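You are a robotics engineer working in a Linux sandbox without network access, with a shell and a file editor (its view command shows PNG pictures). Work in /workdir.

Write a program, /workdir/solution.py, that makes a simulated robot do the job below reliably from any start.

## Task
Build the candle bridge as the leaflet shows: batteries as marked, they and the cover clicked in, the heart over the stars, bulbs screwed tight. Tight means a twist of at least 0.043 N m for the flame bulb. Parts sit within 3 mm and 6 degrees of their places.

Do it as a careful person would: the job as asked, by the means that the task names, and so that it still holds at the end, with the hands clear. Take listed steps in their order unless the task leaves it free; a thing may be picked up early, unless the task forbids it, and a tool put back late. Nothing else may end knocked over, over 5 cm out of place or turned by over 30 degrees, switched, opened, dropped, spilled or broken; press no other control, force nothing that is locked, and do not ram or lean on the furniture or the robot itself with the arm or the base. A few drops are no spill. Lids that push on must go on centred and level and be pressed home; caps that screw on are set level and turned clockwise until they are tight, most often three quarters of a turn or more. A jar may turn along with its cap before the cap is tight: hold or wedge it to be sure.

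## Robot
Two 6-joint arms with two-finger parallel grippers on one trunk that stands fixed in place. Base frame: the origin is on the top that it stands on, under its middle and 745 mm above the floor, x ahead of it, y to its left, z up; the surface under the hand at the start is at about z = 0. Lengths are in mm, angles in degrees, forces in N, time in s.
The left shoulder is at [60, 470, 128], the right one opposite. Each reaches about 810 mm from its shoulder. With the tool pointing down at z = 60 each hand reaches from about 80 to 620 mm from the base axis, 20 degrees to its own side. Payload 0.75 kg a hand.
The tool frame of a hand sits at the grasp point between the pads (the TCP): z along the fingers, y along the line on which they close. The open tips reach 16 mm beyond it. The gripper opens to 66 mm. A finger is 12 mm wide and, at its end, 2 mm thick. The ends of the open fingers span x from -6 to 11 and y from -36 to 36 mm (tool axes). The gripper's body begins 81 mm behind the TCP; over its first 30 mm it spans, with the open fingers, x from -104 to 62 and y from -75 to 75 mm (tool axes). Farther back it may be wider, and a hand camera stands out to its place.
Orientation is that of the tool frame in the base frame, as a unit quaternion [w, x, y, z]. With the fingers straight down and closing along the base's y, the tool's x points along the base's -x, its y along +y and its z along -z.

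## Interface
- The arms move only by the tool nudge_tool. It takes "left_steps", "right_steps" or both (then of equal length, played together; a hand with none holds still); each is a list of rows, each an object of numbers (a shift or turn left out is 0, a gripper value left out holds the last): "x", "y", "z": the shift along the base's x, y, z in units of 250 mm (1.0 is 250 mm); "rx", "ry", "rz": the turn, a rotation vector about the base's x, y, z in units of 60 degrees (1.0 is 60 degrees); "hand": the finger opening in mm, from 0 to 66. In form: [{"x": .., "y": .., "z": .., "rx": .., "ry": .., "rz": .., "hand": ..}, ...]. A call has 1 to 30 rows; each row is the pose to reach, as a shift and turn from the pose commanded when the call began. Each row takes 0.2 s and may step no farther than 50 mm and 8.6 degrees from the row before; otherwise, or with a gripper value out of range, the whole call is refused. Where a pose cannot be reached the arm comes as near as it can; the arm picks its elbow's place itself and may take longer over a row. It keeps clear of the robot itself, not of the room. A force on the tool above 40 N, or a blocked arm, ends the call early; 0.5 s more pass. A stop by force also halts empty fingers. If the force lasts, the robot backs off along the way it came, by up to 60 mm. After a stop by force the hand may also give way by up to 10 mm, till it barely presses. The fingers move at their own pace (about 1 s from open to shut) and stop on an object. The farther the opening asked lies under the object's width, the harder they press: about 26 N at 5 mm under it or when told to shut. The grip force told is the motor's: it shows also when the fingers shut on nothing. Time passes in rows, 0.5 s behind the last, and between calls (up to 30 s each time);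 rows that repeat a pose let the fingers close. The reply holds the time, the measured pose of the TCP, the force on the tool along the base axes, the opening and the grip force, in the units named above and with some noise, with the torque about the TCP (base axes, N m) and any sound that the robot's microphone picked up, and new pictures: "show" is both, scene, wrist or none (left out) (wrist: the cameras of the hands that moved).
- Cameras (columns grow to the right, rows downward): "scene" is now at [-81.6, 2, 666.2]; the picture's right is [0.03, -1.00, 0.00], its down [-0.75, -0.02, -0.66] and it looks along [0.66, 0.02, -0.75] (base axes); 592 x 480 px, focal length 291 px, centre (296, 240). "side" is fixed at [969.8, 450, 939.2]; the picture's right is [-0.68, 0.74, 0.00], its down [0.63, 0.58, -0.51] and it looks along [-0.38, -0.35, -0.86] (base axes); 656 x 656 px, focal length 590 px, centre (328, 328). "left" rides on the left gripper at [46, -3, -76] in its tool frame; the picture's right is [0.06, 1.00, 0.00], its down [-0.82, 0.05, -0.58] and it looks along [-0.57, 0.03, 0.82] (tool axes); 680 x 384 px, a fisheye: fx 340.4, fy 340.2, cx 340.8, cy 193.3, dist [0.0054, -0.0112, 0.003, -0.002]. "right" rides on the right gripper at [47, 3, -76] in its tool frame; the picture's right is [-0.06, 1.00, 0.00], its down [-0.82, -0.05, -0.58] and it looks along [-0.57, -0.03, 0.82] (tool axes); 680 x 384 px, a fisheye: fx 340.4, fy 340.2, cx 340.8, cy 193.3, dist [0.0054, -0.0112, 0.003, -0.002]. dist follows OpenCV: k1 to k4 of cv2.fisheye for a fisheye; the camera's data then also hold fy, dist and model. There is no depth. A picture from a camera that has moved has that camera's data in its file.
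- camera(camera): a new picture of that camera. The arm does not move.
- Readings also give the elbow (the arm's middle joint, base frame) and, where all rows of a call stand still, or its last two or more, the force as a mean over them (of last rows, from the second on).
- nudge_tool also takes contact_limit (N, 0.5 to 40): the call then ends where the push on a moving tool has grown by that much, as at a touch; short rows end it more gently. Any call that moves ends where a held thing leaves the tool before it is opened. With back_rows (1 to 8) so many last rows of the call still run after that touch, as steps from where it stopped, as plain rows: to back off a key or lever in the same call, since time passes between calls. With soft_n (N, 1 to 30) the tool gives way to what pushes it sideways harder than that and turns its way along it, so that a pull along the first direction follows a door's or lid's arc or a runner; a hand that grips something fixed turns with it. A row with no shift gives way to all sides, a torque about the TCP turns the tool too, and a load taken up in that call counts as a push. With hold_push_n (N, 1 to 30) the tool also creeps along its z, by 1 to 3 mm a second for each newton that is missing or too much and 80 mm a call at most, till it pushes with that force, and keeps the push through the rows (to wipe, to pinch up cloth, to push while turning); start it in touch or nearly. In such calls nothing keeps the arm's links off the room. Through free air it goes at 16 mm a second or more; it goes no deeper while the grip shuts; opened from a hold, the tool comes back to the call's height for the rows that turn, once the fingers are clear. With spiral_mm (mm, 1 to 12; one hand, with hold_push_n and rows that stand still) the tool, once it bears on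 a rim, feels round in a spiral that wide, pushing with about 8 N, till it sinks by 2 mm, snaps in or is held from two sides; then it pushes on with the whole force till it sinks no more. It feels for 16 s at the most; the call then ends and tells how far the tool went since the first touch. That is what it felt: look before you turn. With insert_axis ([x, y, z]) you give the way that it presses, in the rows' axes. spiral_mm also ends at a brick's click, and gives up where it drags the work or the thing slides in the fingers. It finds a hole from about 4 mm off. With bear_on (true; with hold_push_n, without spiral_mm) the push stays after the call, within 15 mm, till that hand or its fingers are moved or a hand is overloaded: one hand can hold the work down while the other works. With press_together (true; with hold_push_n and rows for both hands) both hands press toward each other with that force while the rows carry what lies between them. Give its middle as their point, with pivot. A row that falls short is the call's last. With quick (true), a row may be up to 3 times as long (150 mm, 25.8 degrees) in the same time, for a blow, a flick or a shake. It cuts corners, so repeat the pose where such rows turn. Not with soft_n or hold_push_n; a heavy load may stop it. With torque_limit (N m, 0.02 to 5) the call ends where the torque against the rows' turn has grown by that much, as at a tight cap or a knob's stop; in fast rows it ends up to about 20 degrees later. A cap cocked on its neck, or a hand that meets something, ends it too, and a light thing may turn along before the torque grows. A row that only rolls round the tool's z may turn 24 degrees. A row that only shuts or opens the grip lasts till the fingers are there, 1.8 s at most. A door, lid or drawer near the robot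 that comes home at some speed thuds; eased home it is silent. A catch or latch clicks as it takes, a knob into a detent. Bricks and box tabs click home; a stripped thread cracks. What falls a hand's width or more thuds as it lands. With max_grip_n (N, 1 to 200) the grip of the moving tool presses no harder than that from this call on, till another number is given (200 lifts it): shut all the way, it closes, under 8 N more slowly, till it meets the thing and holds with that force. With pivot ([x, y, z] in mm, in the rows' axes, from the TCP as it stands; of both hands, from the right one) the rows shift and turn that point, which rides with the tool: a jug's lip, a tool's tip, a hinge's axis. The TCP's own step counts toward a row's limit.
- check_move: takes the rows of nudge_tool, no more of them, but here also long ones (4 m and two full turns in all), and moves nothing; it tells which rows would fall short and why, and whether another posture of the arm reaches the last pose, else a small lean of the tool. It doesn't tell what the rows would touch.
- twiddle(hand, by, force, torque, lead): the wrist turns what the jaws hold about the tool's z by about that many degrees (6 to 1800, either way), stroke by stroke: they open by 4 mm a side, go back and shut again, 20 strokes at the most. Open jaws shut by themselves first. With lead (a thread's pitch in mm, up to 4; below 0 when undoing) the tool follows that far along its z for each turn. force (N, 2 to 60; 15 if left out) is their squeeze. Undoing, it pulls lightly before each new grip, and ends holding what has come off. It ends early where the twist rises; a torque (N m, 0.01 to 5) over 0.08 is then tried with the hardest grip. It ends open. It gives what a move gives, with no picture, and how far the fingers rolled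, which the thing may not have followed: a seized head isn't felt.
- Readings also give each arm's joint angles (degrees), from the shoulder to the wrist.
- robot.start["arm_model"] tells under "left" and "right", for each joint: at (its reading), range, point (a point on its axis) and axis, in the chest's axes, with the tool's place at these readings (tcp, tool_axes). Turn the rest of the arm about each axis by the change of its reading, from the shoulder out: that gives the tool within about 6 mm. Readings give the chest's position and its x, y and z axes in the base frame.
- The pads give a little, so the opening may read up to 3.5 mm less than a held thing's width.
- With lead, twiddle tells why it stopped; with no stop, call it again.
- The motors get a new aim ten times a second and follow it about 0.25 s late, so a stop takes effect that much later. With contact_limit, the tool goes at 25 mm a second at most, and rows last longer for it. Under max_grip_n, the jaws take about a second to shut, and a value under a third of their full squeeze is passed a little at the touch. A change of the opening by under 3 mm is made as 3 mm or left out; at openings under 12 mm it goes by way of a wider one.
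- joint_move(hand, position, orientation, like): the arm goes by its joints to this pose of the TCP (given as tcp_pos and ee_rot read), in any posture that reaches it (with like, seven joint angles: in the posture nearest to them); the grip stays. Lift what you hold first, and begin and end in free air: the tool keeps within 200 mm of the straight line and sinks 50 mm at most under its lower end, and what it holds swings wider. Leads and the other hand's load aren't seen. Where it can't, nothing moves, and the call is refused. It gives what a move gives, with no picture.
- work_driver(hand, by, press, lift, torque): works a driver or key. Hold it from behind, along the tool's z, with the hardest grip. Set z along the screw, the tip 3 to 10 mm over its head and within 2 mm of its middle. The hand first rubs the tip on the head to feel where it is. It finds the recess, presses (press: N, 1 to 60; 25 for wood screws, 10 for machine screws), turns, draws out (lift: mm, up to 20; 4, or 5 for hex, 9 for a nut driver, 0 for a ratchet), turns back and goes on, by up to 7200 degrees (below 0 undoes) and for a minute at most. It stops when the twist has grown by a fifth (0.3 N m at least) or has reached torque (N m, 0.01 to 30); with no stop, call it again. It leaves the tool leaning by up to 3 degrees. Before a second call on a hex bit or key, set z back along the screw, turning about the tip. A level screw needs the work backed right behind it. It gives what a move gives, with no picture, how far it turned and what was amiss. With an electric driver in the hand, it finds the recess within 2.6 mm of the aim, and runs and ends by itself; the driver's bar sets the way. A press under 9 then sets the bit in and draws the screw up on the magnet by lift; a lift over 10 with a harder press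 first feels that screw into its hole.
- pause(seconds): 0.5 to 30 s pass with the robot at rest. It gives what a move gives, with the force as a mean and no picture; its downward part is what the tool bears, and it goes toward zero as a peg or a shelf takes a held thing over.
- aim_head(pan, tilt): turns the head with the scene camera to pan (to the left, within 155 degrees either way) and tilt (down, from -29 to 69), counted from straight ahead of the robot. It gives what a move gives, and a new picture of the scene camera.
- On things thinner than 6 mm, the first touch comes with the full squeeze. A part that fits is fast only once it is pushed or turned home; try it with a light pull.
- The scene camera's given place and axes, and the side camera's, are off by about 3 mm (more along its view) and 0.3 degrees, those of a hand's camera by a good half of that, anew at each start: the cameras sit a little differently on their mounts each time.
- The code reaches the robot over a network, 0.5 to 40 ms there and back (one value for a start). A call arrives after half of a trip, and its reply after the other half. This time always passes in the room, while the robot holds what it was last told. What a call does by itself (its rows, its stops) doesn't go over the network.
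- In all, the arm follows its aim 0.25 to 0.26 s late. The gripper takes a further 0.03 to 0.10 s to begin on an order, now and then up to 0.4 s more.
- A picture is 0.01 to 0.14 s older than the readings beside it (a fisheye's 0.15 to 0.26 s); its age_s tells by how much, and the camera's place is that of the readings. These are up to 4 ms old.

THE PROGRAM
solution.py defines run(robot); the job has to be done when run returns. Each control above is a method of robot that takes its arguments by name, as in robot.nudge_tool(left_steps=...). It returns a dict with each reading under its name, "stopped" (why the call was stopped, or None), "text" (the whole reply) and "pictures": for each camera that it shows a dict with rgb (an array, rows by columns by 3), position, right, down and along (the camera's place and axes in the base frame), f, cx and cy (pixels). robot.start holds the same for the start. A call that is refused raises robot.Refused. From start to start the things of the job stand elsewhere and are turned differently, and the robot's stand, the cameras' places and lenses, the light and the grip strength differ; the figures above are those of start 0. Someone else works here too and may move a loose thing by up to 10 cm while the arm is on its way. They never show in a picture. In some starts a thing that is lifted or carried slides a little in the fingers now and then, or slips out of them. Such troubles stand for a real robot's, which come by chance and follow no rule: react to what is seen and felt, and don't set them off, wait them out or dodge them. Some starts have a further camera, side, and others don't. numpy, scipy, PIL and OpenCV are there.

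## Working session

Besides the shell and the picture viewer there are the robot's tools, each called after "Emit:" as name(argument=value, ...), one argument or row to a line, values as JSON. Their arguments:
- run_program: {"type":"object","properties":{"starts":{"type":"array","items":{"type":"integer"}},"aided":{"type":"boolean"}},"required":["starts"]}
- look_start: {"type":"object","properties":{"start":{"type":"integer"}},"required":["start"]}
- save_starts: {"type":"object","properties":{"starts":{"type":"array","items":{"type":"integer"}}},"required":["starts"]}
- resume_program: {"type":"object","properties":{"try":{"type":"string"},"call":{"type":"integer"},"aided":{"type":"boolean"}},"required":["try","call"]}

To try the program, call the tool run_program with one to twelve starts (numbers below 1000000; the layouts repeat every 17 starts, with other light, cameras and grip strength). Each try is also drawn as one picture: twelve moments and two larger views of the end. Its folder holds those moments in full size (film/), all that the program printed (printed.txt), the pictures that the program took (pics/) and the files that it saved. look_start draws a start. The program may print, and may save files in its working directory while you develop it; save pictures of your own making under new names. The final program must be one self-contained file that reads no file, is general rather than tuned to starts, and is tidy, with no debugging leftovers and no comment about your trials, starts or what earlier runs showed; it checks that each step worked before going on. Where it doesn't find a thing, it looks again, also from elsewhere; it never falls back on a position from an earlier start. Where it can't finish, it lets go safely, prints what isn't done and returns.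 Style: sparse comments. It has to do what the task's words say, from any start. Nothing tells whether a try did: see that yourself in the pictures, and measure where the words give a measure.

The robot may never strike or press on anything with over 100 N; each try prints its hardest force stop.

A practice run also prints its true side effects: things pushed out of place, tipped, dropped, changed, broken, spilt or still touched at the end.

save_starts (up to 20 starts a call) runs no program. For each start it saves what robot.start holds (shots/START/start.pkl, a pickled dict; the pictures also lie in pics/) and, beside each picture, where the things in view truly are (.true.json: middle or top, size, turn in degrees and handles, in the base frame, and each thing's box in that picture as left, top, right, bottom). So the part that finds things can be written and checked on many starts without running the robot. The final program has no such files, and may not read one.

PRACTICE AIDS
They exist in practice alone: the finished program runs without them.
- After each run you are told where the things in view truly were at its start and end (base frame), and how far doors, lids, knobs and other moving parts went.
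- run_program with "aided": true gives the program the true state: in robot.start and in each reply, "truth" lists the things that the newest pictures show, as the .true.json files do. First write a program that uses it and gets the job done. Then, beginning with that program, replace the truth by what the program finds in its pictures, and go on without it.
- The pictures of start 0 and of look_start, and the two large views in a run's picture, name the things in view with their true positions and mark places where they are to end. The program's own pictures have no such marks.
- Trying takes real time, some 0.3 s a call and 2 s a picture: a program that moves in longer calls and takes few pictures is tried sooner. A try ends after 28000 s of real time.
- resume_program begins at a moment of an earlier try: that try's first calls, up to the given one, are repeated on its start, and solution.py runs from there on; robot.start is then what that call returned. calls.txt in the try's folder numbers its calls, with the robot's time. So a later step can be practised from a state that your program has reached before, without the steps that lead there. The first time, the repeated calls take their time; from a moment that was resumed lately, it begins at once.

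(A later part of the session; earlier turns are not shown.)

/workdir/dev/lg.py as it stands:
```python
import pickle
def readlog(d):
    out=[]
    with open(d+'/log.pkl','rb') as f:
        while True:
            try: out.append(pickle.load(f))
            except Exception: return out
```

```bash
cd /workdir && python3 - <<'E'
import sys; sys.path.insert(0,'dev')
from lg import *
L=readlog('runs/034_start56')
print(len(L)); 
import pprint
for i in range(1291,1304):
    e=L[i]
    if i==1293: pprint.pprint(e)
    name,kw,r=e[:3] if isinstance(e,tuple) else (None,None,None)
    print(i+1,name,{k:r.get(k) for k in ('t','left_tcp_pos','left_opening','left_gripper_force','left_wrist_force','left_torque','heard','stopped')})
E
grep -h " roll " runs/03[014]_start*/notes.txt | awk '$3>0 {print $(NF)}' | sort | uniq -c | sort -k2 -n | head -40
```

```text
1361
1292 nudge_tool {'t': 2290.4, 'left_tcp_pos': [317.2, 52.7, 244.6], 'left_opening': 30.1, 'left_gripper_force': 0.2, 'left_wrist_force': [-2.9, 5.2, -2.2], 'left_torque': [0.17, 0.02, 0.02], 'heard': None, 'stopped': None}
1293 nudge_tool {'t': 2291.6, 'left_tcp_pos': [317.3, 52.0, 240.3], 'left_opening': 30.1, 'left_gripper_force': 0.1, 'left_wrist_force': [9.0, -14.4, 5.0], 'left_torque': [0.18, 0.0, 0.05], 'heard': None, 'stopped': None}
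('nudge_tool',
 {'left_steps': [{'rx': 0.003990581952993825,
                  'ry': 0.0027101703245989753,
                  'rz': 0.0033247511454709295,
                  'x': 0.007600281589595852,
                  'y': -0.001872145012755709,
                  'z': -0.005815258492187923},
                 {'rx': 0.003990581952993823,
                  'ry': 0.002710170324598977,
                  'rz': 0.0033247511454709395,
                  'x': 0.007600281589595852,
                  'y': -0.001872145012755709,
                  'z': -0.005815258492187923},
                 {'rx': 0.003990581952993823,
                  'ry': 0.002710170324598977,
                  'rz': 0.0033247511454709395,
                  'x': 0.007600281589595852,
                  'y': -0.001872145012755709,
                  'z': -0.005815258492187923}]},
 {'chest axes': [[1.0, 0.0, 0.0], [0.0, 1.0, 0.0], [0.0, 0.0, 1.0]],
  'chest position': [0.0, 0.0, 128.1],
  'head pan, tilt': [0.0, 47.9],
  "left joints allow a turn about the tool's z of": [330.0, -10.0],
  'left_ee_rot': [-0.008, 0.762, -0.648, 0.015],
  'left_elbow': [161.0, 302.1, 361.9],
  'left_gripper_force': 0.0,
  'left_joint angles': [59.0, 28.8, 0.0, 45.7, -1.5, 104.2, 157.8],
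  'left_mean force': [-4.13, 5.61, -5.97],
  'left_opening': 30.1,
  'left_tcp_pos': [317.2, 52.6, 242.9],
  'left_torque': [-0.26, -0.07, -0.02],
  'left_wrist_force': [-4.8, 7.4, -7.0],
  'pictures': {},
  'right_ee_rot': [0.029, -0.026, 0.999, -0.012],
  'right_elbow': [17.9, -464.2, 431.0],
  'right_gripper_force': 0.0,
  'right_joint angles': [-8.1, -19.1, 0.0, 95.5, -0.8, 100.1, -11.3],
  'right_mean force': [0.33, 0.22, -0.07],
  'right_opening': 27.9,
  'right_tcp_pos': [319.2, -510.0, 302.2],
  'right_torque': [-0.03, 0.01, -0.02],
  'right_wrist_force': [-0.1, 0.0, -0.3],
  'stopped': None,
  't': 2292.8,
  'text': 't: 2292.8\n'
          'left_tcp_pos: [317.2, 52.6, 242.9]\n'
          'left_ee_rot: [-0.008, 0.762, -0.648, 0.015]\n'
          'left_wrist_force: [-4.8, 7.4, -7.0]\n'
          'left_mean force: [-4.13, 5.61, -5.97]\n'
          'left_torque: [-0.26, -0.07, -0.02]\n'
          'left_opening: 30.1\n'
          'left_gripper_force: 0.0\n'
          'left_joint angles: [59.0, 28.8, 0.0, 45.7, -1.5, 104.2, 157.8]\n'
          'left_elbow: [161.0, 302.1, 361.9]\n'
          'right_tcp_pos: [319.2, -510.0, 302.2]\n'
          'right_ee_rot: [0.029, -0.026, 0.999, -0.012]\n'
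          'right_wrist_force: [-0.1, 0.0, -0.3]\n'
          'right_mean force: [0.33, 0.22, -0.07]\n'
          'right_torque: [-0.03, 0.01, -0.02]\n'
          'right_opening: 27.9\n'
          'right_gripper_force: 0.0\n'
          'right_joint angles: [-8.1, -19.1, 0.0, 95.5, -0.8, 100.1, -11.3]\n'
          'right_elbow: [17.9, -464.2, 431.0]\n'
          "left joints allow a turn about the tool's z of: [330.0, -10.0]\n"
          'chest position: [0.0, 0.0, 128.1]\n'
          'chest axes: [[1.0, 0.0, 0.0], [0.0, 1.0, 0.0], [0.0, 0.0, 1.0]]\n'
          'head pan, tilt: [0.0, 47.9]'})
1294 nudge_tool {'t': 2292.8, 'left_tcp_pos': [317.2, 52.6, 242.9], 'left_opening': 30.1, 'left_gripper_force': 0.0, 'left_wrist_force': [-4.8, 7.4, -7.0], 'left_torque': [-0.26, -0.07, -0.02], 'heard': None, 'stopped': None}
1295 nudge_tool {'t': 2294.7, 'left_tcp_pos': [317.3, 52.3, 243.8], 'left_opening': 18.0, 'left_gripper_force': 9.1, 'left_wrist_force': [1.9, -3.6, 2.3], 'left_torque': [0.18, 0.19, -0.01], 'heard': None, 'stopped': None}
1296 nudge_tool {'t': 2296.3, 'left_tcp_pos': [317.0, 52.8, 243.8], 'left_opening': 18.0, 'left_gripper_force': 9.5, 'left_wrist_force': [10.1, -17.6, 9.7], 'left_torque': [0.2, 0.16, 0.0], 'heard': None, 'stopped': None}
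1297 nudge_tool {'t': 2299.1, 'left_tcp_pos': [316.2, 52.5, 245.5], 'left_opening': 18.9, 'left_gripper_force': 9.0, 'left_wrist_force': [7.8, -12.5, 6.5], 'left_torque': [0.17, 0.18, -0.04], 'heard': None, 'stopped': None}
1298 nudge_tool {'t': 2301.5, 'left_tcp_pos': [315.7, 53.9, 245.6], 'left_opening': 18.9, 'left_gripper_force': 9.2, 'left_wrist_force': [-2.5, 5.5, -5.6], 'left_torque': [-0.21, -0.08, 0.01], 'heard': None, 'stopped': None}
1299 nudge_tool {'t': 2303.8, 'left_tcp_pos': [316.2, 52.9, 245.3], 'left_opening': 18.9, 'left_gripper_force': 9.8, 'left_wrist_force': [-2.1, 1.2, -2.3], 'left_torque': [-0.09, -0.08, 0.02], 'heard': None, 'stopped': None}
1300 nudge_tool {'t': 2306.2, 'left_tcp_pos': [316.2, 52.9, 245.5], 'left_opening': 18.9, 'left_gripper_force': 9.4, 'left_wrist_force': [-2.7, 4.4, -4.5], 'left_torque': [-0.19, -0.08, -0.01], 'heard': None, 'stopped': None}
1301 nudge_tool {'t': 2308.5, 'left_tcp_pos': [316.3, 53.3, 245.5], 'left_opening': 18.9, 'left_gripper_force': 8.8, 'left_wrist_force': [2.6, -6.0, 2.4], 'left_torque': [0.19, 0.16, 0.03], 'heard': None, 'stopped': None}
1302 nudge_tool {'t': 2309.8, 'left_tcp_pos': [316.9, 52.7, 244.1], 'left_opening': 18.9, 'left_gripper_force': 9.7, 'left_wrist_force': [8.0, -13.7, 7.2], 'left_torque': [0.21, 0.11, 0.04], 'heard': None, 'stopped': None}
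1303 joint_move {'t': 2310.6, 'left_tcp_pos': [316.9, 52.7, 244.1], 'left_opening': 18.9, 'left_gripper_force': 9.9, 'left_wrist_force': [2.9, -4.4, 1.8], 'left_torque': [0.16, 0.05, 0.05], 'heard': None, 'stopped': None}
1304 nudge_tool {'t': 2311.9, 'left_tcp_pos': [317.2, 52.2, 244.2], 'left_opening': 27.9, 'left_gripper_force': 0.0, 'left_wrist_force': [4.5, -7.9, 3.7], 'left_torque': [0.1, 0.17, 0.01], 'heard': None, 'stopped': None}
      1 17.2
      4 17.4
      1 17.5
    200 17.6
    446 17.7
   1495 17.8
    969 17.9
   2055 18.0
    774 18.1
    703 18.2
     67 18.3
     94 18.4
     13 18.5
      1 18.7
      6 18.9
      1 20.4
      2 27.6
     16 27.7
     38 27.8
     15 27.9
     13 28.0
     64 28.1
     11 28.2
      4 28.3
      3 28.4
```

```bash
cd /workdir && cat > dev/first.py <<'E'
import re,glob,sys,numpy as np
rows=[]
def vec(s): return np.array([float(x) for x in s.split()])
for f in sorted(glob.glob('runs/03[0145-9]_start*/notes.txt')+glob.glob('runs/04*_start*/notes.txt')):
    cur=None
    for l in open(f):
        if l.startswith('STEP'):
            cur=l.strip() if 'tightening' in l else None; n=0; P=[]; 
        elif cur:
            m=re.match(r'\d+ (fingers 0|bear \S+) [lr] \[([^\]]*)\] F \[([^\]]*)\].*open (\S+)',l)
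            if m and n==0: P.append((vec(m[2]),float(m[4])))
            m=re.match(r'\d+ roll (\S+) twist (\S+) \[([^\]]*)\] (\S+)',l)
            if m and P and n==0:
                if float(m[1])>0: P.append((vec(m[3]),float(m[4])))
                else:
                    n=1; d=np.array([p for p,_ in P[1:]])-P[0][0]
                    rows.append((f[5:16],cur[-1],d[0,2],d[1,2],d[2,2] if len(d)>2 else 0,np.hypot(*d[1,:2]),d[:,2].max(),np.hypot(*d[:,:2].T).max(),P[0][1],max(o for _,o in P)))
A=np.array([r[2:] for r in rows]); print(len(A))
print('bear dz, roll1 dz, roll2 dz, roll1 dxy, max dz, max dxy, open0, openmax')
for p in (0,5,25,50,75,95,99,100): print(p,np.round(np.percentile(A,p,0),1))
for r in sorted(rows,key=lambda r:-r[3])[:15]: print(r[:2],np.round(r[2:],1))
E
python3 dev/first.py
```

```text
167
bear dz, roll1 dz, roll2 dz, roll1 dxy, max dz, max dxy, open0, openmax
0 [-1.7 -2.5 -2.1  0.  -0.8  0.5 17.6 17.6]
5 [-0.4 -1.  -1.1  0.1 -0.3  0.8 17.8 17.8]
25 [-0.2 -0.5 -0.8  0.4 -0.1  1.9 18.  18. ]
50 [-0.1 -0.3 -0.4  0.8  0.   2.7 18.  18.1]
75 [ 0.  -0.  -0.1  1.4  0.5  3.5 18.1 18.2]
95 [ 0.1  0.3  1.4  2.6  2.9  4.7 18.2 18.4]
99 [ 0.4  1.5  2.9  2.9  3.3  5.7 18.4 18.6]
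100 [ 1.1  3.1  3.5  3.3  3.5  6.1 18.7 18.9]
('034_start55', '2') [ 0.4  3.1  0.6  2.1  3.1  3.5 18.1 18.1]
('031_start44', '3') [-0.1  1.7  0.9  1.7  1.8  4.4 18.1 18.1]
('034_start56', '3') [-0.1  1.4  1.3  1.1  1.4  2.3 18.  18.9]
('034_start58', '2') [-0.7  1.2  2.3  1.7  2.4  2.4 18.2 18.5]
('030_start17', '2') [-0.2  1.2  0.6  0.7  2.8  3.  18.2 18.5]
('030_start28', '2') [ 0.1  0.7  1.1  2.6  2.4  3.1 18.1 18.2]
('034_start51', '2') [-0.1  0.7  1.4  2.2  1.4  2.7 17.8 17.9]
('031_start48', '2') [ 0.1  0.4  0.6  1.4  2.9  3.2 18.  18. ]
('030_start25', '2') [ 0.2  0.3  0.   1.9  1.7  2.4 18.1 18.1]
('034_start60', '1') [ 0.   0.3  0.5  0.8  0.9  3.3 18.1 18.2]
('034_start52', '2') [ 1.1  0.3  0.6  2.4  2.4  2.9 18.2 18.2]
('034_start55', '3') [ 0.   0.3  0.6  1.9  2.   2.5 18.1 18.1]
('030_start21', '4') [ 0.1  0.2 -0.1  1.2  0.2  4.5 18.  18.1]
('030_start22', '2') [ 0.3  0.2  1.8  2.9  3.1  3.8 17.9 18.2]
('030_start24', '2') [-0.2  0.2  1.2  2.1  2.4  3.4 18.4 18.4]
```

```bash
cd /workdir && sed -n 1292,1300p runs/034_start56/calls.txt | cut -c1-200; grep -n "STEP battery 3" -A70 runs/034_start57/notes.txt | cut -c1-190
```

```text
1292 2291.6 s nudge_tool
1293 2292.8 s nudge_tool
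1294 2294.7 s nudge_tool
1295 2296.3 s nudge_tool
1296 2299.1 s nudge_tool
1297 2301.5 s nudge_tool
1298 2303.8 s nudge_tool
1299 2306.2 s nudge_tool
1300 2308.5 s nudge_tool
111:STEP battery 3
112-88 choose overlook<locate [88.6 32.   0. ]
113-89 travel<overlook<locate miss [ 0.8 -1.1  4.5] r [ 599.6 -230.6  109.6] F [10.6  3.1  1.2] tq -0.02 open 28.5   
114-90 fingers 66.0 r [ 599.8 -230.6  109.5] F [2.4 0.4 0.3] tq -0.01 open 65.5   
115-91    fit 29 fit<sight<locate 65/66 sc 0.30 moved [ 1.   2.   0.   0.  -0.   0.2] cam [-0.1 -0.  -0.3 -0.1  0.  -0. ]
116-91 CONTRAST take_cell<fit_cell 1.37
117-91 choose posture<take_cell {'spin': 0, 'tilt': 30}
118-92 travel<grasp<take_cell miss [-2.4  2.4 -0.7] r [ 598.3 -190.7   60.5] F [0.9 0.5 3.6] tq 0.01 open 65.5   
119-93    fit 30 fit<sight<need 65/66 sc 0.37 moved [-0.1  0.3  0.   0.  -0.   0.1] cam [-0.  -0.   0.1 -0.1  0.  -0. ]
120-94 fingers 42 r [ 597.6 -191.3   56.6] F [4.6 1.4 2.7] tq -0.00 open 41.6   
121-95 settle True [-0.7 -0.1 -0.2 -0.1  0.   0.3] r [ 599.9 -193.    60.9] F [-17.6  -6.   -0.3] tq 0.01 open 41.6   
122-96 glide<go<grasp miss [ 0.7 -0.6  1.6] r [ 601.6 -178.    36. ] F [-12.4  -5.1   1.5] tq 0.02 open 41.6   
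123-102 settle False [ 0.7  1.   2.5  0.1 -0.4  0.2] r [ 601.6 -174.4   33.4] F [-5.3 -2.3 -3.2] tq 0.04 open 41.6   
124-103 fingers 0 r [ 602.3 -173.6   37.1] F [3.9 0.9 1.6] tq -0.05 open 23.7   
125-104 glide<go<take_cell miss [-0.4 -0.8 -3.5] r [ 601.9 -174.3   68.6] F [ 4.8  2.2 -6.4] tq -0.02 open 23.7 held [ 602.1 -171.2   48.5]  
126-106 STOPPED stopped in row 4 (right hand): the held thing left the tool; the commanded pose is now the measured one [7.3, 9.6, 1.3]
127-107 TROUBLE send<follow<travel<fit_cell the battery slipped out
128-109 fingers 29.7 r [371.4  89.5  94.3] F [-0.2 -0.3 -1.2] tq -0.07 open 29.9   
129-111 travel<park<recognise miss [-0.4 -0.4  0.7] r [ 309.6 -508.   300.7] F [ 7.3 -0.8  4. ] tq 0.02 open 29.9   
130-111 choose overlook<recognise [-50.5   0.    0. ]
131-112 travel<overlook<recognise miss [0.7 0.8 1.3] l [337.5 134.6 201.3] F [-7.   8.5 -3. ] tq 0.01 open 65.8   
132-113    fit 31 recognise<search<locate 31/31 sc 0.21 moved [ -1.7   9.9  -5.    3.3   0.3 -20.8]
133-113    fit 32 recognise<search<locate 24/36 sc 0.12 moved [ -5.1  -1.2  -0.8   4.7   0.5 -19.3]
134-113    fit 33 recognise<search<locate 29/46 sc 0.45 moved [ -3.7   7.   -1.1   6.4 -16.6 -23. ]
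135-113    fit 34 recognise<search<locate 20/35 sc 0.31 moved [-4.9  0.  -1.  -0.2  0.1 -0.2]
136-113    fit 35 recognise<search<locate 20/28 sc 0.40 moved [-4.   3.7 -1.9  0.7 -0.   0.2]
137-113    fit 36 recognise<search<locate 21/33 sc 0.33 moved [ -6.3  -6.9  -0.2   4.8 -16.4 -23.3]
138-113    fit 37 recognise<search<locate 20/30 sc 0.21 moved [ -4.2   3.5  -1.2  -1.3 -19.5  -0.2]
139-113    fit 38 recognise<search<locate 25/50 sc 0.24 moved [11.1 15.1 -1.8  1.5  0.4 -8.9]
140-113    fit 39 recognise<search<locate 28/65 sc 0.16 moved [10.3 14.3  3.7 -2.1 -0.3 -9.5]
141-113    fit 40 recognise<search<locate 24/60 sc 0.35 moved [-4.5  0.7 -0.4  3.3 -5.3 -8.1]
142-113    fit 41 recognise<search<locate 26/57 sc 0.16 moved [ 2.8 -1.8  3.3 -2.7  3.2 -5.3]
143-113    fit 42 recognise<search<locate 29/50 sc 0.25 moved [12.   3.6 -3.7 -0.   0.  -0.1]
144-113    fit 43 recognise<search<locate 23/55 sc 0.08 moved [ 11.7  -0.1   0.1   2.3  -6.6 -10.5]
145-113    fit 44 recognise<search<locate 23/48 sc 0.10 moved [-4.5  2.3 -0.3  1.4 -4.9  0.1]
146-113    fit 45 recognise<search<locate 29/30 sc 0.25 moved [ -3.9 -15.5   2.3   3.6   0.4 -20.6]
147-113    fit 46 recognise<search<locate 24/36 sc 0.20 moved [ -6.8 -27.1   4.8   5.2   0.6 -19. ]
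148-113    fit 47 recognise<search<locate 32/52 sc 0.37 moved [ -2.9 -10.6   1.6   5.9 -17.6 -22.9]
149-113    fit 48 recognise<search<locate 16/50 sc 0.42 moved [ 0.6  1.1 -1.8 -1.   0.6 -1.1]
150-113    fit 49 recognise<search<locate 21/29 sc 0.34 moved [ -5.1 -19.2   3.5  -5.6   0.6  -2.4]
151-113    fit 50 recognise<search<locate 3/26 sc 0.77 moved [-5.9 -2.7 -0.8 -1.   1.4  2.2]
152-113    fit 51 recognise<search<locate 22/33 sc 0.35 moved [-4.4 -6.7 -0.1 -1.9  1.7  0.1]
153-113    fit 52 recognise<search<locate 24/49 sc 0.21 moved [ 10.4 -11.7   2.6   2.3   0.4  -8.7]
154-113    fit 53 recognise<search<locate 28/66 sc 0.16 moved [ 10.1 -13.3   5.   -0.4  -0.1  -9.2]
155-113    fit 54 recognise<search<locate 16/27 sc 0.14 moved [ 10.    0.5   1.    1.5  -7.2 -10.5]
156-113    fit 55 recognise<search<locate 24/58 sc 0.35 moved [ -5.  -21.9   2.3  -3.1   1.3  -2.8]
157-113    fit 56 recognise<search<locate 24/47 sc 0.37 moved [ -5.3 -14.5   1.6  -3.7   1.3  -2.9]
158-113    fit 57 recognise<search<locate 15/25 sc 0.13 moved [ 10.    0.5   1.    1.5  -7.2 -10.4]
159-113    fit 58 recognise<search<locate 0/0 sc inf moved [ 0.  0.  0. -0.  0. -0.]
160-113 choose overlook<recognise [-49.2   0.    0. ]
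161-114 travel<overlook<recognise miss [-1.4  1.7  0.2] l [364.4 117.8 110.2] F [ 0.3 -0.9  3.9] tq -0.06 open 65.8   
162-115    fit 59 recognise<search<locate 32/32 sc 0.25 moved [-1.2  9.6 -1.4  1.7 -0.2 -0.9]
163-115    fit 60 recognise<search<locate 23/34 sc 0.17 moved [-3.8 -2.5  0.2  2.3 -0.3 -0.3]
164-115    fit 61 recognise<search<locate 26/52 sc 0.42 moved [ -1.9   5.7  -1.4   1.8  -9.1 -12.8]
165-115    fit 62 recognise<search<locate 19/35 sc 0.18 moved [-3.6 -1.5  0.  -4.6 -7.3 10.9]
166-115    fit 63 recognise<search<locate 20/29 sc 0.25 moved [-2.3  2.8 -1.4 -3.9 -7.5 11.1]
167-115    fit 64 recognise<search<locate 20/34 sc 0.40 moved [ -4.7  -8.3   0.2   2.6  -9.3 -12.2]
168-115    fit 65 recognise<search<locate 17/39 sc 0.07 moved [ 1.2  4.9 -0.6 -9.7  2.   0. ]
169-115    fit 66 recognise<search<locate 32/32 sc 0.26 moved [ 10.6 -14.1  -0.8   2.1   0.4 -30.7]
170-115    fit 67 recognise<search<locate 23/34 sc 0.29 moved [  6.1 -23.1   7.2   4.3   0.7 -29.2]
171-115    fit 68 recognise<search<locate 29/48 sc 0.41 moved [  7.3 -12.7   8.2   4.6 -20.5 -30.4]
172-115    fit 69 recognise<search<locate 19/36 sc 0.32 moved [  6.  -21.9   7.8  -0.9   3.4  -5. ]
173-115    fit 70 recognise<search<locate 23/32 sc 0.29 moved [10.4 -5.4  3.4  0.5  3.8 -4.6]
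174-115    fit 71 recognise<search<locate 1/23 sc 0.02 moved [ 0.4  0.2  0.   0.5 -0.6 -1.1]
175-115    fit 72 recognise<search<locate 12/21 sc 0.12 moved [-0.2 -0.6  0.  -5.7  2.1  0.1]
176-115 choose overlook<locate [67.1 44.   0. ]
177-116 travel<overlook<locate miss [-1.1 -0.   0.4] r [356.7  32.6  90. ] F [0.5 0.6 3.9] tq 0.07 open 29.9   
178-117 fingers 66.0 r [355.3  32.5  89.8] F [-1.6 -1.4  0.3] tq 0.04 open 66.0   
179-118    fit 73 fit<sight<need 34/34 sc 0.34 moved [-0.1 -0.4 -0.6 -0.2  0.1 -0.7] cam [ 0.   0.1  0.   0.  -0.   0. ]
180-118 CONTRAST take_cell<fit_cell 1.00
181-118 TROUBLE choose<posture<take_cell<fit_cell the right arm finds no posture for it
```

```bash
cd /workdir && cat src/20_shapes.py
```

```text
# ---------------------------------------------------------------- part models

# An edge is sought as a rise, from outside to inside, of one of these mixes of log R, G, B, or as any change.
MIXES = np.array([[1, -1, 0], [.33, .33, .33], [-.33, -.33, -.33], [-.6, 0, .6], [.6, 0, -.6], [-1.2, 1.2, 0],
                  [1, -2, 1], [0, 0, .8], [0, 0, 0]], np.float32)
RED, LIGHT, DARK, BLUE, GOLD, GREEN, GREY, PALE, ANY = range(len(MIXES))


def spokes(axis, n):
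    u = unit(np.cross(axis, X if abs(axis[0]) < .9 else Y))
    t = np.arange(n)[:, None] * 2 * np.pi / n
    return np.cos(t) * u + np.sin(t) * np.cross(axis, u)


class Shape:
    """Visible edges and occluding convex solids of a rigid thing."""

    def __init__(self):
        self.sharp, self.round, self.solids, self.corners = [], [], [], []

    def solid(self, points):
        self.solids.append(np.unique(ConvexHull(points).equations.round(5), axis=0))
        self.corners.append(np.array(points, float))
        return self

    def box(self, low, high):
        return self.solid([(x, y, z) for x in (low[0], high[0]) for y in (low[1], high[1]) for z in (low[2], high[2])])

    def edge(self, a, b, face, side, kind, crease=None, gap=4.):
        """An edge of the face with normal `face`; `side` is the normal of the face beyond it."""
        a, b = np.array(a, float), np.array(b, float)
        n = max(2, int(norm(b - a) / gap))
        points = a + (np.arange(n)[:, None] + .7) / (n + .4) * (b - a)
        self._add(points, unit(b - a), face, side, kind, crease)
        return self

    def _add(self, points, along, face, side, kind, crease):
        columns = [np.broadcast_to(v, points.shape) for v in (points, along, face, side)]
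        kinds = np.tile([-1 if k is None else k for k in (kind, crease)], (len(points), 1))
        self.sharp.append(np.hstack(columns + [kinds]))

    def outline(self, corners, face, kind, crease=None, gap=4., hole=False, skip=()):
        corners = np.array(corners, float)
        area = np.cross(corners, np.roll(corners, -1, 0)).sum(0) @ face
        for i, (a, b) in enumerate(zip(corners, np.roll(corners, -1, 0))):
            if i not in skip:
                side = unit(np.cross(b - a, face)) * np.sign(area) * (-1 if hole else 1)
                self.edge(a, b, face, side, kind, crease, gap)
        return self

    def circle(self, centre, radius, face, kind, crease=None, hole=False, n=28):
        out = spokes(face, n)
        self._add(np.array(centre) + radius * out, np.cross(face, out), face, -out if hole else out, kind, crease)
        return self

    def foot(self, centre, radius, axis, kind, n=28):
        """The far rim of a cylinder, seen past its wall."""
        out = spokes(axis, n)
        self._add(np.array(centre) + radius * out, np.cross(axis, out), out, -axis, kind, None)
        return self

    def bulges(self, profile, kind, n=40):
        """The rims at which an upright body of revolution bends."""
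        out = spokes(Z, n)
        for (a, ra), (b, rb), (c, rc) in zip(profile, profile[1:], profile[2:]):
            below, above = unit(out * (b - a) + Z * (ra - rb)), unit(out * (c - b) + Z * (rb - rc))
            self._add(Z * b + rb * out, np.cross(Z, out), above, below, kind, None)
        return self

    def turned(self, origin, axis, profile, kind, gap=3., solid=True):
        """The silhouette of a body of revolution; profile lists (height, radius)."""
        h, r = np.array(profile, float).T
        if kind is not None:
            n = max(2, int((h[-1] - h[0]) / gap))
            s = h[0] + (np.arange(n) + .6) / (n + .2) * (h[-1] - h[0])
            slope = (np.interp(s + .5, h, r) - np.interp(s - .5, h, r))
            self.round.append(np.c_[np.array(origin) + s[:, None] * axis, np.tile(axis, (n, 1)),
                                    np.interp(s, h, r), slope, np.full(n, kind)])
        if solid:
            out, few = spokes(axis, 12), slice(None, None, max(1, len(h) // 4))
            self.solid(np.vstack([np.array(origin) + a * axis + b * out for a, b in zip(h[few], r[few])]))
        return self

    def block(self, low, high, kind, crease=None, gap=4., solid=True):
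        (a, b, c), (d, e, f) = low, high
        top = np.array([(a, b, f), (d, b, f), (d, e, f), (a, e, f)], float)
        self.outline(top, Z, kind, crease, gap)
        for i, normal in enumerate((-Y, X, Y, -X)):
            p, q, down = top[i], top[(i + 1) % 4], Z * (c - f)
            self.outline([p, q, q + down, p + down], normal, kind, gap=gap, skip=(0,))
        return self.box(low, high) if solid else self

    def add(self, other, T=np.eye(4), edges=True):
        R = T[:3, :3]
        for s in other.sharp if edges else ():
            self.sharp.append(np.c_[carry(T, s[:, :3]), (s[:, 3:12].reshape(-1, 3) @ R.T).reshape(-1, 9), s[:, 12:]])
        for s in other.round if edges else ():
            self.round.append(np.c_[carry(T, s[:, :3]), s[:, 3:6] @ R.T, s[:, 6:]])
        self.solids += [s @ inv(T) for s in other.solids]
        self.corners += [carry(T, c) for c in other.corners]
        return self

    def gap(self, points):
        """How far each point lies outside the solids."""
        planes = np.vstack(self.solids)
        firsts = np.cumsum([0] + [len(s) for s in self.solids[:-1]])
        return np.maximum.reduceat(points @ planes[:, :3].T + planes[:, 3], firsts, axis=-1).min(-1)

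    def hides(self, eye, points, spare=1.5, grow=0.):
        ray = points - eye
        end = 1 - spare / np.linalg.norm(ray, axis=1)
        hidden = np.zeros(len(points), bool)
        for planes in self.solids:
            rate = ray @ planes[:, :3].T
            t = -(planes[:, :3] @ eye + planes[:, 3] - grow) / np.where(abs(rate) < 1e-9, 1e-9, rate)
            enter = np.where(rate < 0, t, 0).max(1)
            hidden |= enter < np.minimum(np.where(rate >= 0, t, np.inf).min(1), end)
        return hidden

    def edges(self, eye):
        """Points on visible edges, the outward normals of their planes of sight, and their kinds."""
        found = []
        if self.sharp:
            s = np.vstack(self.sharp)
            p, along, face, side = s[:, 0:3], s[:, 3:6], s[:, 6:9], s[:, 9:12]
            sight = unit(eye - p)
            facing = (side * sight).sum(1)
            kind = np.where(facing > 0, s[:, 13], s[:, 12])
            kind = np.where((facing > 0) & (facing < .04) & (s[:, 12] != s[:, 13]), -1, kind)
            out = unit(np.cross(sight, along))
            across = np.cross(along, face)
            out *= np.sign((out * across).sum(1) * (across * side).sum(1))[:, None]
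            found.append(np.c_[p, out, kind][((face * sight).sum(1) > .08) & (kind >= 0)])
        if self.round:
            s = np.vstack(self.round)
            centre, axis, r, slope = s[:, 0:3], s[:, 3:6], s[:, 6], s[:, 7]
            height = ((eye - centre) * axis).sum(1)
            radial = eye - centre - height[:, None] * axis
            c = (r + slope * height) / (np.linalg.norm(radial, axis=1) + 1e-9)
            for sign in (1, -1):
                out = (c[:, None] * unit(radial)
                       + sign * np.sqrt(np.clip(1 - c * c, 0, 1))[:, None] * np.cross(axis, unit(radial)))
                found.append(np.c_[centre + r[:, None] * out, unit(out - slope[:, None] * axis), s[:, 8]][abs(c) < .97])
        e = np.vstack(found)
        e = e[~self.hides(eye, e[:, :3], grow=-.4)]
        return e[:, :3], e[:, 3:6], e[:, 6].astype(int)


def rectangle(x, length, width, z):
    return [(x + a * length / 2, b * width / 2, z) for a, b in ((-1, -1), (1, -1), (1, 1), (-1, 1))]


PLINTH_TOP, CLIPS_Z, SEAT_Z, SEATS = 42., 16., 21., (-61., 0., 61.)
POSTS, STEPS, POST_TALL, TENON = (-120., -60., 0., 60., 120.), (34., 69., 104., 69., 34.), 70.3, 17.6
ARCH_Z, RING_FLOOR, BELLY, LOOSE_DEPTH, TIGHT_DEPTH = 42.5, 3.1, 22., 6., 9.6
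TRAY_Z, TRAY_LONG, TRAY_WIDE, TRAY_RIM = 4., 340., 250., 14.
SHEET = np.array([(0., -210, 0), (0, 210, 0), (-148, 210, 257), (-148, -210, 257)])
FLAME = [(10, 6), (13, 7.6), (17, 9.5), (22, 9.7), (27, 9.4), (33, 7.65), (39, 5.8), (45, 3.25), (50, .95)]


def plinth_shape(marks=(0, 0, 0)):
    """Origin under its middle; the stars face -y. Each seat's mark has its plus end toward the given heading."""
    s = Shape().block((-168, -38, 0), (168, 38, PLINTH_TOP), RED, LIGHT, 6, solid=False)
    for low, high in (((-168, -38), (168, -28.2)), ((-168, 28.2), (168, 38)),
                      ((-168, -38), (-92.2, 38)), ((92.2, -38), (168, 38))):
        s.box((*low, 0), (*high, PLINTH_TOP))
    for x in (-135, 135):
        s.outline(rectangle(x, 31, 19, PLINTH_TOP), Z, LIGHT, LIGHT, 3, hole=True)
    s.outline(rectangle(0, 184.4, 56.4, PLINTH_TOP), Z, RED, LIGHT, 4, hole=True)
    mark = Shape().outline(rectangle(-6.2, 32.6, 20.4, 0), Z, BLUE, BLUE, 4, skip=(1, 3))
    mark.edge((10.1, -9, 0), (10.1, 9, 0), Z, X, BLUE, BLUE, 3)
    for x, way in zip(SEATS, marks):
        s.add(mark, flat(x, 0, 8.2, way))
    for x in (-91.5, -30.5, 30.5, 91.5):
        s.box((x - 5.5, -9, 8), (x + 5.5, 9, 27))
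    return s


def ring_shape():
    s = Shape().turned((0, 0, 0), Z, [(0, 18), (12, 18)], GOLD, solid=False).foot((0, 0, 0), 18, Z, GOLD)
    s.circle((0, 0, 12), 18.05, Z, GOLD, LIGHT, n=36).circle((0, 0, 12), 15.75, Z, ANY, ANY, hole=True, n=32)
    s.circle((0, 0, RING_FLOOR), 7.3, Z, ANY, ANY, hole=True, n=20)
    for k in range(12):
        s.solid(carry(turn(Z * 30 * k), [(r, g * r * .27, z) for r in (15.5, 17.4) for g in (-1, 1) for z in (0, 12)]))
    return s


def sleeve_shape(kind=PALE, crease=LIGHT):
    s = Shape().turned((0, 0, 0), Z, [(0, 10.9), (65, 10.9)], kind).foot((0, 0, 0), 10.9, Z, PALE, 24)
    return s.circle((0, 0, 65), 10.9, Z, kind, crease).circle((0, 0, 65), 7.3, Z, crease, crease, hole=True)


def bulb_shape():
    """Origin under its screw base."""
    return Shape().turned((0, 0, 0), Z, FLAME, GOLD, gap=1.2).bulges(FLAME, GOLD)


def cell_shape():
    """Origin in its middle, x toward the white plus end."""
    s = Shape().turned((0, 0, 0), X, [(-23.5, 13), (10, 13)], BLUE, gap=2., solid=False)
    s.turned((0, 0, 0), X, [(12, 13), (22, 13)], LIGHT, gap=2., solid=False)
    s.foot((-24.5, 0, 0), 12.5, X, BLUE).foot((11, 0, 0), 13, -X, BLUE).foot((22.8, 0, 0), 12.5, -X, LIGHT)
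    return s.turned((0, 0, 0), X, [(-24.5, 13), (22.8, 13)], None)


def cover_shape(kind=GREY):
    """Origin under the middle of its plate."""
    s = Shape().outline(rectangle(0, 190, 60, 2.8), Z, kind, kind, gap=3).box((-95, -30, -4), (95, 30, 3))
    return s.block((-17.5, -5.4, 3), (17.5, 5.4, 16.5), ANY, gap=3)


def post_shape():
    s = Shape().turned((0, 0, 0), Z, [(0, 6.5), (POST_TALL, 6.5)], None)
    s.turned((0, 0, 0), Z, [(1, 6.5), (58, 6.5)], ANY, solid=False).foot((0, 0, 0), 6.5, Z, DARK, 12)
    s.turned((0, 0, 0), Z, [(60, 6.5), (69.5, 6.5)], ANY, solid=False).foot((0, 0, 58.9), 6.5, Z, GOLD, 14)
    return s.circle((0, 0, POST_TALL), 4.65, Z, LIGHT, LIGHT, hole=True, n=24)


def arch_shape():
    """Origin between the shoulders of its tenons; the heart faces -y."""
    s = Shape()
    half = [(0, 67.3), (113.3, 0), (154.8, 0), (154.8, 34), (90, 34), (90, 69), (30, 69), (30, 104)]
    profile = half + [(-x, z) for x, z in half[:0:-1]]
    for y in (-11.85, 11.85):
        s.outline([(x, y, z) for x, z in profile], Y * np.sign(y), ANY, ANY, gap=5)
    for (x, long), z in zip(((-122.4, 64.8), (-60, 60), (0, 60), (60, 60), (122.4, 64.8)), STEPS):
        s.outline(rectangle(x, long, 23.7, z), Z, ANY, gap=5, skip=(3,) if x > 0 else (1,) if x < 0 else ())
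    for sign in (-1, 1):
        for piece in ([(0, 67.3), (30, 49.5), (30, 104), (0, 104)], [(30, 49.5), (90, 13.8), (90, 69), (30, 69)],
                      [(90, 13.8), (113.3, 0), (154.8, 0), (154.8, 34), (90, 34)]):
            s.solid([(sign * x, y, z) for x, z in piece for y in (-11.85, 11.85)])
        s.block((sign * 135 - 15.1, -9, -TENON), (sign * 135 + 15.1, 9, 0), ANY, gap=2)
    for x, z in zip(POSTS, STEPS):
        s.add(post_shape(), at(x, 0, z))
    return s


def tray_shape():
    s = Shape()
    for axis, along, a, b in ((X, Y, TRAY_LONG / 2, TRAY_WIDE / 2), (Y, X, TRAY_WIDE / 2, TRAY_LONG / 2)):
        for out in (axis, -axis):
            ends = [out * a + along * (b - 20) * k for k in (-1, 1)]
            wall = unit(out - .35 * Z)
            s.edge(ends[0] + Z * TRAY_RIM, ends[1] + Z * TRAY_RIM, Z, wall, GREEN, gap=6)
            s.edge(ends[0] - 5 * out, ends[1] - 5 * out, wall, -Z, GREEN, gap=6)
            s.solid([end - out * k + Z * z for end in ends for k, z in ((6, 0), (9, 0), (1, TRAY_RIM), (5, TRAY_RIM))])
    return s


def leaflet_shape():
    """Origin in the middle of the sheet's foot, which faces x."""
    normal = unit(np.array([257., 0, 148]))
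    s = Shape().outline(SHEET, normal, PALE, gap=10).outline(SHEET, -normal, PALE, gap=10)
    s.outline(rectangle(-95, 188, 420, 1), Z, BLUE, BLUE, gap=8, skip=(1,))
    return s.solid(np.vstack([SHEET, SHEET - 2 * normal]))


def upper_arm_shape():
    """Origin at the shoulder, z along the link."""
    return Shape().solid([(x, sign * y, z) for sign in (-1, 1) for x, y, z in (
        (-22, 20, -15), (22, 20, -15), (-22, 47, 262), (-22, 47, 325), (82, 47, 272), (82, 47, 325))])


def finger_shape(opening):
    """The fingers in the tool frame."""
    s = Shape()
    rows = [(17.5, -3, 8, -.1, 3.3), (-20, -18, 14, 3.5, 25.8), (-38, -29, 20, 3.6, 27), (-50, -34, 30, 4.5, 28),
            (-70, -37, 30, 6, 28)]
    for sign in (-1, 1):
        for pair in zip(rows, rows[1:]):
            s.solid([(x, sign * (opening / 2 + y), z) for z, *xy in pair for x in xy[:2] for y in xy[2:]])
    return s


def fingertip_shape(opening):
    s = Shape()
    for sign in (-1, 1):
        a, b, c, d, e = (np.array([(-2.37, .43, 17.12), (7.51, .43, 17.12), (-15.54, 4.05, -20), (7.51, 3.18, 17.12),
                                   (13.41, 25.31, -20)]) + Y * opening / 2) * (1, sign, 1)
        s.edge(a, b, -sign * Y, Z, DARK, gap=1.).edge(a, c, -sign * Y, -X, DARK, gap=2.)
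        s.edge(d, e, X, sign * Y, DARK, gap=2.)
    return s
```

```bash
cd /workdir && cat dev/tools.py; cat src/10_geom.py; grep -n "STEP battery 3" -A140 runs/034_start57/notes.txt | cut -c1-190 | sed -n 70,110p
```

```text
import sys,glob,pickle,json,time
sys.path.insert(0,'/workdir/dev')
from lg import readlog
import os
for _f in sorted(glob.glob('/workdir/'+os.environ.get('SRC','src')+'/*.py')): exec(compile(open(_f).read(),_f,'exec'))
np.set_printoptions(precision=2,suppress=True,linewidth=220)
COL=[(0,0,255),(255,255,255),(255,0,255),(255,128,0),(0,255,255),(0,255,0),(255,255,0),(200,255,200),(128,128,255)]
def draw(view,items,s=1,gamma=.75,text=None,block=False):
    im=(255*(view.rgb[:,:,::-1]/255.)**gamma).astype(np.uint8)
    if block:
        g=np.stack(np.meshgrid(np.arange(im.shape[1]*1.),np.arange(im.shape[0]*1.)),-1)[::2,::2]
        m=view.clear(view.rays(g.reshape(-1,2))@view.pose[:3,:3]*200).reshape(g.shape[:2]).astype(np.uint8)
        cs,_=cv2.findContours(m,cv2.RETR_LIST,cv2.CHAIN_APPROX_NONE); cv2.drawContours(im,[c*2 for c in cs],-1,(0,255,0),1)
    if s!=1: im=cv2.resize(im,None,fx=s,fy=s,interpolation=cv2.INTER_CUBIC)
    for it in items:
        if isinstance(it,Fit): shape,T=it.shape,inv(it.camera)@it.pose
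        else: shape,T=it[0],inv(view.pose)@it[1]
        p,o,k=shape.edges(pos(inv(T))); q=carry(T,p); ok=view.clear(q)
        for u,kk in zip(view.pixels(q[ok]),k[ok]): cv2.circle(im,tuple(int(v) for v in np.round(((u+.5)*s-.5)*8)),8,(0,255,0) if isinstance(it,Fit) else COL[kk],-1,cv2.LINE_AA,3)
    if text: cv2.putText(im,text,(3,14),0,.5,(0,0,0),3); cv2.putText(im,text,(3,14),0,.5,(255,255,255),1)
    return im
def sheet(ims,cols,name='/workdir/tmp/a.png'):
    H=max(i.shape[0] for i in ims);W=max(i.shape[1] for i in ims)
    ims=[cv2.copyMakeBorder(i,0,H-i.shape[0],0,W-i.shape[1],0) for i in ims]
    while len(ims)%cols: ims.append(ims[0]*0)
    cv2.imwrite(name,np.vstack([np.hstack(ims[i:i+cols]) for i in range(0,len(ims),cols)]))
def rect_im(view,T,xr,yr,s=4,gamma=.7):
    x,y=np.meshgrid(np.arange(xr[0],xr[1],1/s),np.arange(yr[1],yr[0],-1/s))
    uv=view.project(carry(T,np.stack([x,y,0*x],-1))).astype(np.float32)
    im=np.clip(cv2.remap(view.rgb[:,:,::-1].copy(),uv[...,0],uv[...,1],cv2.INTER_CUBIC),0,255); im=(255*(im/255.)**gamma).astype(np.uint8)
    st=5 if s>=6 else 10
    for v in range(int(np.ceil(xr[0]/st)*st),int(xr[1]),st):
        a=int((v-xr[0])*s); cv2.line(im,(a,0),(a,6),(0,255,0))
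        if v%(2*st)==0: cv2.putText(im,str(v),(a-8,18),0,.35,(0,255,0))
    for v in range(int(np.ceil(yr[0]/st)*st),int(yr[1]),st):
        a=int((yr[1]-v)*s); cv2.line(im,(0,a),(6,a),(0,255,0)); cv2.putText(im,str(v),(8,a+3),0,.35,(0,255,0))
    return im

from scipy.spatial import cKDTree
def refine(make,theta,obs,sigma=3.,iters=6,reach0=5,verbose=True):
    """obs: list of (view, pose, slack, camera, extra); make(theta, extra)->Shape"""
    theta=np.array(theta,float); t0=theta.copy(); sigma=np.broadcast_to(sigma,theta.shape); fits=[None]*len(obs)
    for it in range(iters):
        H=np.diag(1/sigma**2); g=-(theta-t0)/sigma**2; reach=max(2.5,reach0-it); tot=[0,0]
        for i,(v,pose,sl,cam,extra) in enumerate(obs):
            sh=make(theta,extra)
            if fits[i] is None: fits[i]=Fit(v,sh,pose,sl,cam)
            f=fits[i]; f.shape=sh; f._refine(reach); f._refine(reach); f.camera,f.pose=f._poses(f.z)
            q,out,kind,moves=f._edges(f.z)
            if len(q)<8: continue
            off,sure=f._offsets(q,out,kind,reach); mm=v.mm_per_px(q); tot[0]+=f.matched; tot[1]+=f.seen
            Jz=np.einsum('ni,nik->nk',out,moves)/mm[:,None]; T=inv(f.camera)@f.pose; Jt=[]
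            for j in range(len(theta)):
                t=theta.copy(); t[j]+=.01; p=carry(T,make(t,extra).edges(pos(inv(T)))[0]); d,k=cKDTree(p).query(q)
                Jt.append(np.where(d<.05,((p[k]-q)*out).sum(1),0)/.01/mm)
            Jt=np.array(Jt).T; sp=reach/4; w=sure/(1+(off/sp)**2)**2/(1.5*sp)**2
            A=Jz.T@(w[:,None]*Jz)+np.eye(Jz.shape[1]); B=Jz.T@(w[:,None]*Jt); gz=Jz.T@(w*off)-f.z
            H+=Jt.T@(w[:,None]*Jt)-B.T@np.linalg.solve(A,B); g+=Jt.T@(w*off)-B.T@np.linalg.solve(A,gz)
        theta+=np.linalg.solve(H,g)*1.3
        if verbose: print(it,theta,tot)
    print('sd',np.sqrt(np.diag(np.linalg.inv(H))))
    return theta,fits

class _U(pickle.Unpickler):
    def persistent_load(self, n): return globals()[n]
def loadjob(path):
    return _U(open('/workdir/runs/' + path + '.ckpt', 'rb')).load()
class Replay:
    """feeds logged pictures to an arm's look()"""
    def __init__(s): s.rep=None
    def camera(s, camera): return s.rep
def views(run, job, side):
    arm=getattr(job,side); arm.robot=Replay()
    for i,(n,k,r) in enumerate(readlog('/workdir/runs/'+run)):
        if r and side+'_tcp_pos' in r: arm.take(r)
        if n=='camera' and k['camera']==side:
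            arm.robot.rep=r; yield i,arm.look()
def resid(f,s=2,gamma=.6,gain=6):
    v=f.view; im=draw(v,[],s=s,gamma=gamma); q,out,kind,_=f._edges(f.z); off,sure=f._offsets(q,out,kind,2.5)
    u=v.pixels(q); n=unit(v.pixels(q+.2*out)-u)
    for a,b,o,su in zip(u,n,off,sure):
        p=((a+.5)*s-.5); c=(0,255,0) if su>.3 and abs(o)<1.2 else (255,0,0) if su<=.3 else (0,0,255)
        cv2.line(im,tuple(int(x) for x in p*8),tuple(int(x) for x in (p+b*o*s*gain*(su>.3))*8),c,1,cv2.LINE_AA,3); cv2.circle(im,tuple(int(x) for x in p*8),10,c,-1,cv2.LINE_AA,3)
    return im
"""Builds the advent candle bridge: batteries, cover, arch, drip rings, sleeves, bulbs.

Parts are located by fitting their edges in the hand cameras. The same fits calibrate each arm, whose
readings are off by degrees. Lengths are in mm and angles in degrees; poses are 4x4 matrices.
"""
from functools import partial
from itertools import product

import cv2
import numpy as np
from scipy.ndimage import gaussian_filter1d
from scipy.spatial import ConvexHull
from scipy.spatial.transform import Rotation

X, Y, Z = np.eye(3)
RAD = np.pi / 180


class Trouble(Exception):
    """A step went wrong in a way that calls for a fresh look."""


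class OutOfReach(Trouble):
    """No posture of an arm serves."""


# ---------------------------------------------------------------- geometry

def unit(v):
    return v / (np.linalg.norm(v, axis=-1, keepdims=True) + 1e-12)


def norm(v):
    return float(np.linalg.norm(v))


def wrap(angle):
    return (angle + 180) % 360 - 180


def heading(v):
    return np.degrees(np.arctan2(v[1], v[0]))


def angle_between(a, b):
    return np.degrees(np.arccos(np.clip(unit(a) @ unit(b), -1, 1)))


def at(x=0., y=0., z=0.):
    T = np.eye(4)
    T[:3, 3] = x, y, z
    return T


def turn(vector):
    T = np.eye(4)
    T[:3, :3] = cv2.Rodrigues(np.asarray(vector, float) * RAD)[0]
    return T


def flat(x, y, z, yaw):
    return at(x, y, z) @ turn(Z * yaw)


def pos(T):
    return T[:3, 3].copy()


def yaw_of(T):
    return heading(T[:3, 0])


def lean_of(T):
    return angle_between(T[:3, 2], Z)


def rotvec(T):
    return Rotation.from_matrix(T[:3, :3]).as_rotvec(degrees=True)


def inv(T):
    return np.linalg.inv(T)


def carry(T, points):
    return np.asarray(points, float) @ T[:3, :3].T + T[:3, 3]


def shifted(T, shift):
    return at(*shift) @ T


def up(T, height):
    return shifted(T, Z * height)


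def level(T):
    return flat(*pos(T), yaw_of(T))


def upright(T):
    """T turned the shortest way that makes its z vertical."""
    return twisted(T, np.r_[0, 0, 0, unit(np.cross(T[:3, 2], Z)) * lean_of(T)])


def twisted(T, twist, about=None):
    """T turned by twist[3:] about a point (its own origin by default), then shifted by twist[:3]."""
    about = pos(T) if about is None else about
    return at(*(about + twist[:3])) @ turn(twist[3:]) @ at(*-about) @ T


def twist_between(A, B):
    return np.r_[pos(B) - pos(A), rotvec(B @ inv(A))]


def lever(r):
    """Maps a twist about a point to the same twist about the point r further on."""
    A = np.eye(6)
    A[:3, 3:] = np.cross(np.eye(3), r).T * RAD
    return A


def downward(yaw, tilt=0., toward=None):
    """Fingers down with the camera facing yaw; the tips are swung out by tilt toward a heading."""
    toward = yaw if toward is None else toward
    return turn(Z * toward) @ turn(-Y * tilt) @ turn(Z * (yaw - toward)) @ turn(Y * 180)

180-118 CONTRAST take_cell<fit_cell 1.00
181-118 TROUBLE choose<posture<take_cell<fit_cell the right arm finds no posture for it
182-118 TROUBLE choose<relay<take_cell<fit_cell the right arm finds no posture for it
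183-118 TROUBLE choose<relay<take_cell<fit_cell the right arm finds no posture for it
184-118 TROUBLE choose<relay<take_cell<fit_cell the left arm finds no posture for it
185-118 TROUBLE choose<relay<take_cell<fit_cell the left arm finds no posture for it
186-118 TROUBLE relay<take_cell<fit_cell<drive the battery lies where no hand gets at it
187-120 glide<withdraw<recover miss [-0.3  0.   0.3] l [364.2 118.3 132. ] F [ 0.7 -1.3 -6. ] tq 0.01 open 65.8   
188-121 glide<withdraw<recover miss [ 0.2 -0.1  0.5] l [364.4 118.3 156.5] F [ 2.1 -2.9 -4.6] tq -0.01 open 65.8   
189-122 glide<withdraw<recover miss [-0.2  0.   0.3] l [364.2 118.3 180.8] F [ 1.  -1.3 -5.5] tq -0.00 open 65.8   
190-123 glide<withdraw<recover miss [-0.1 -0.2  0.8] l [364.  118.1 205.7] F [-8.1  9.  -6.1] tq 0.03 open 65.8   
191-125 glide<withdraw<recover miss [-0.5  0.1 -2.2] r [356.   32.8 111.9] F [ 1.4  1.8 -6.8] tq -0.04 open 66.0   
192-126 glide<withdraw<recover miss [ 0.7 -0.2 -2. ] r [356.7  32.6 133.9] F [ 1.5  2.  -6.4] tq -0.05 open 66.0   
193-127 glide<withdraw<recover miss [-0.3  0.  -2.4] r [356.4  32.6 155.5] F [ 1.1  2.1 -6.1] tq -0.03 open 66.0   
194-128 glide<withdraw<recover miss [-0.   0.4 -2.6] r [356.4  33.  177. ] F [ 1.5  2.4 -6.1] tq -0.02 open 66.0   
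195-128 choose overlook<locate [80.5 40.   0. ]
196-128 TROUBLE route<travel<overlook<locate no clear way for the right arm
197-130 glide<withdraw<recover miss [0.1 0.  0.7] l [364.4 117.8 231.1] F [-8.9  9.6 -6.4] tq 0.01 open 65.8   
198-131 glide<withdraw<recover miss [-0.4  0.2  1.5] l [364.  118.  256.6] F [-9.6 11.  -8.3] tq 0.00 open 65.8   
199-132 glide<withdraw<recover miss [-0.7  1.   0.8] l [363.3 119.  281.4] F [-8.4  9.8 -8. ] tq -0.02 open 65.8   
200-133 glide<withdraw<recover miss [-0.4  0.2  1.5] l [362.9 119.2 306.9] F [-10.9  12.6 -11.3] tq -0.01 open 65.8   
201-135 glide<withdraw<recover miss [ 0.2 -0.5 -1.6] r [356.8  32.2 203.5] F [ 2.   2.2 -5.7] tq -0.02 open 66.0   
202-136 glide<withdraw<recover miss [ 0.  -0.5 -1.2] r [356.8  31.7 226.2] F [ 1.1  1.8 -5.2] tq -0.02 open 66.0   
203-137 glide<withdraw<recover miss [-0.2 -0.6 -1.6] r [356.6  31.1 248.6] F [ 1.6  2.4 -5.5] tq -0.06 open 66.0   
204-138 glide<withdraw<recover miss [-0.4 -1.2  0.5] r [356.3  29.9 273.2] F [ -7.2 -10.9  -5.3] tq 0.05 open 66.0   
205-139 travel<park<search miss [-2.5  0.2  0.1] l [307.5 507.8 300.1] F [7.1 0.7 6.1] tq 0.01 open 65.8   
206-140 travel<park<search miss [-1.6  0.2  1.3] r [ 308.4 -507.4  301.3] F [ 7.8 -0.7  4.4] tq -0.00 open 66.0   
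207-141    fit 74 spot<search<drive 504/560 sc 0.31 moved [ 0.3 -2.1  0.   0.   0.   0.4]
208-141 choose overlook<locate [80.5 20.   0. ]
209-142 travel<overlook<locate miss [-0.2  0.7  1.4] r [373.3  60.1 108.5] F [ -8.7 -13.7  -1.3] tq 0.01 open 66.0   
210-143    fit 75 fit<sight<locate 40/43 sc 0.34 moved [ 0.4  0.1  0.4 -0.9  0.1  0.1] cam [-0. -0. -0.  0.  0. -0.]
211-143 CONTRAST take_cell<fit_cell 0.70
212-143 TROUBLE choose<posture<take_cell<fit_cell the right arm finds no posture for it
213-143 TROUBLE choose<relay<take_cell<fit_cell the right arm finds no posture for it
214-143 TROUBLE choose<relay<take_cell<fit_cell the right arm finds no posture for it
215-143 TROUBLE choose<relay<take_cell<fit_cell the left arm finds no posture for it
216-143 TROUBLE choose<relay<take_cell<fit_cell the left arm finds no posture for it
217-143 TROUBLE relay<take_cell<fit_cell<drive the battery lies where no hand gets at it
218-145 choose overlook<locate [80.6 20.   0. ]
219-146 travel<overlook<locate miss [-0.2 -0.3  1.7] r [373.8  59.2 108.9] F [-3.5 -4.9  0.8] tq 0.01 open 66.0   
220-147    fit 76 fit<sight<locate 41/48 sc 0.39 moved [ 0.3  0.2 -0.  -0.9  0.2 -0.5] cam [-0. -0. -0.  0.  0.  0.]
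```

View /workdir/runs/034_start57/fit073.jpg

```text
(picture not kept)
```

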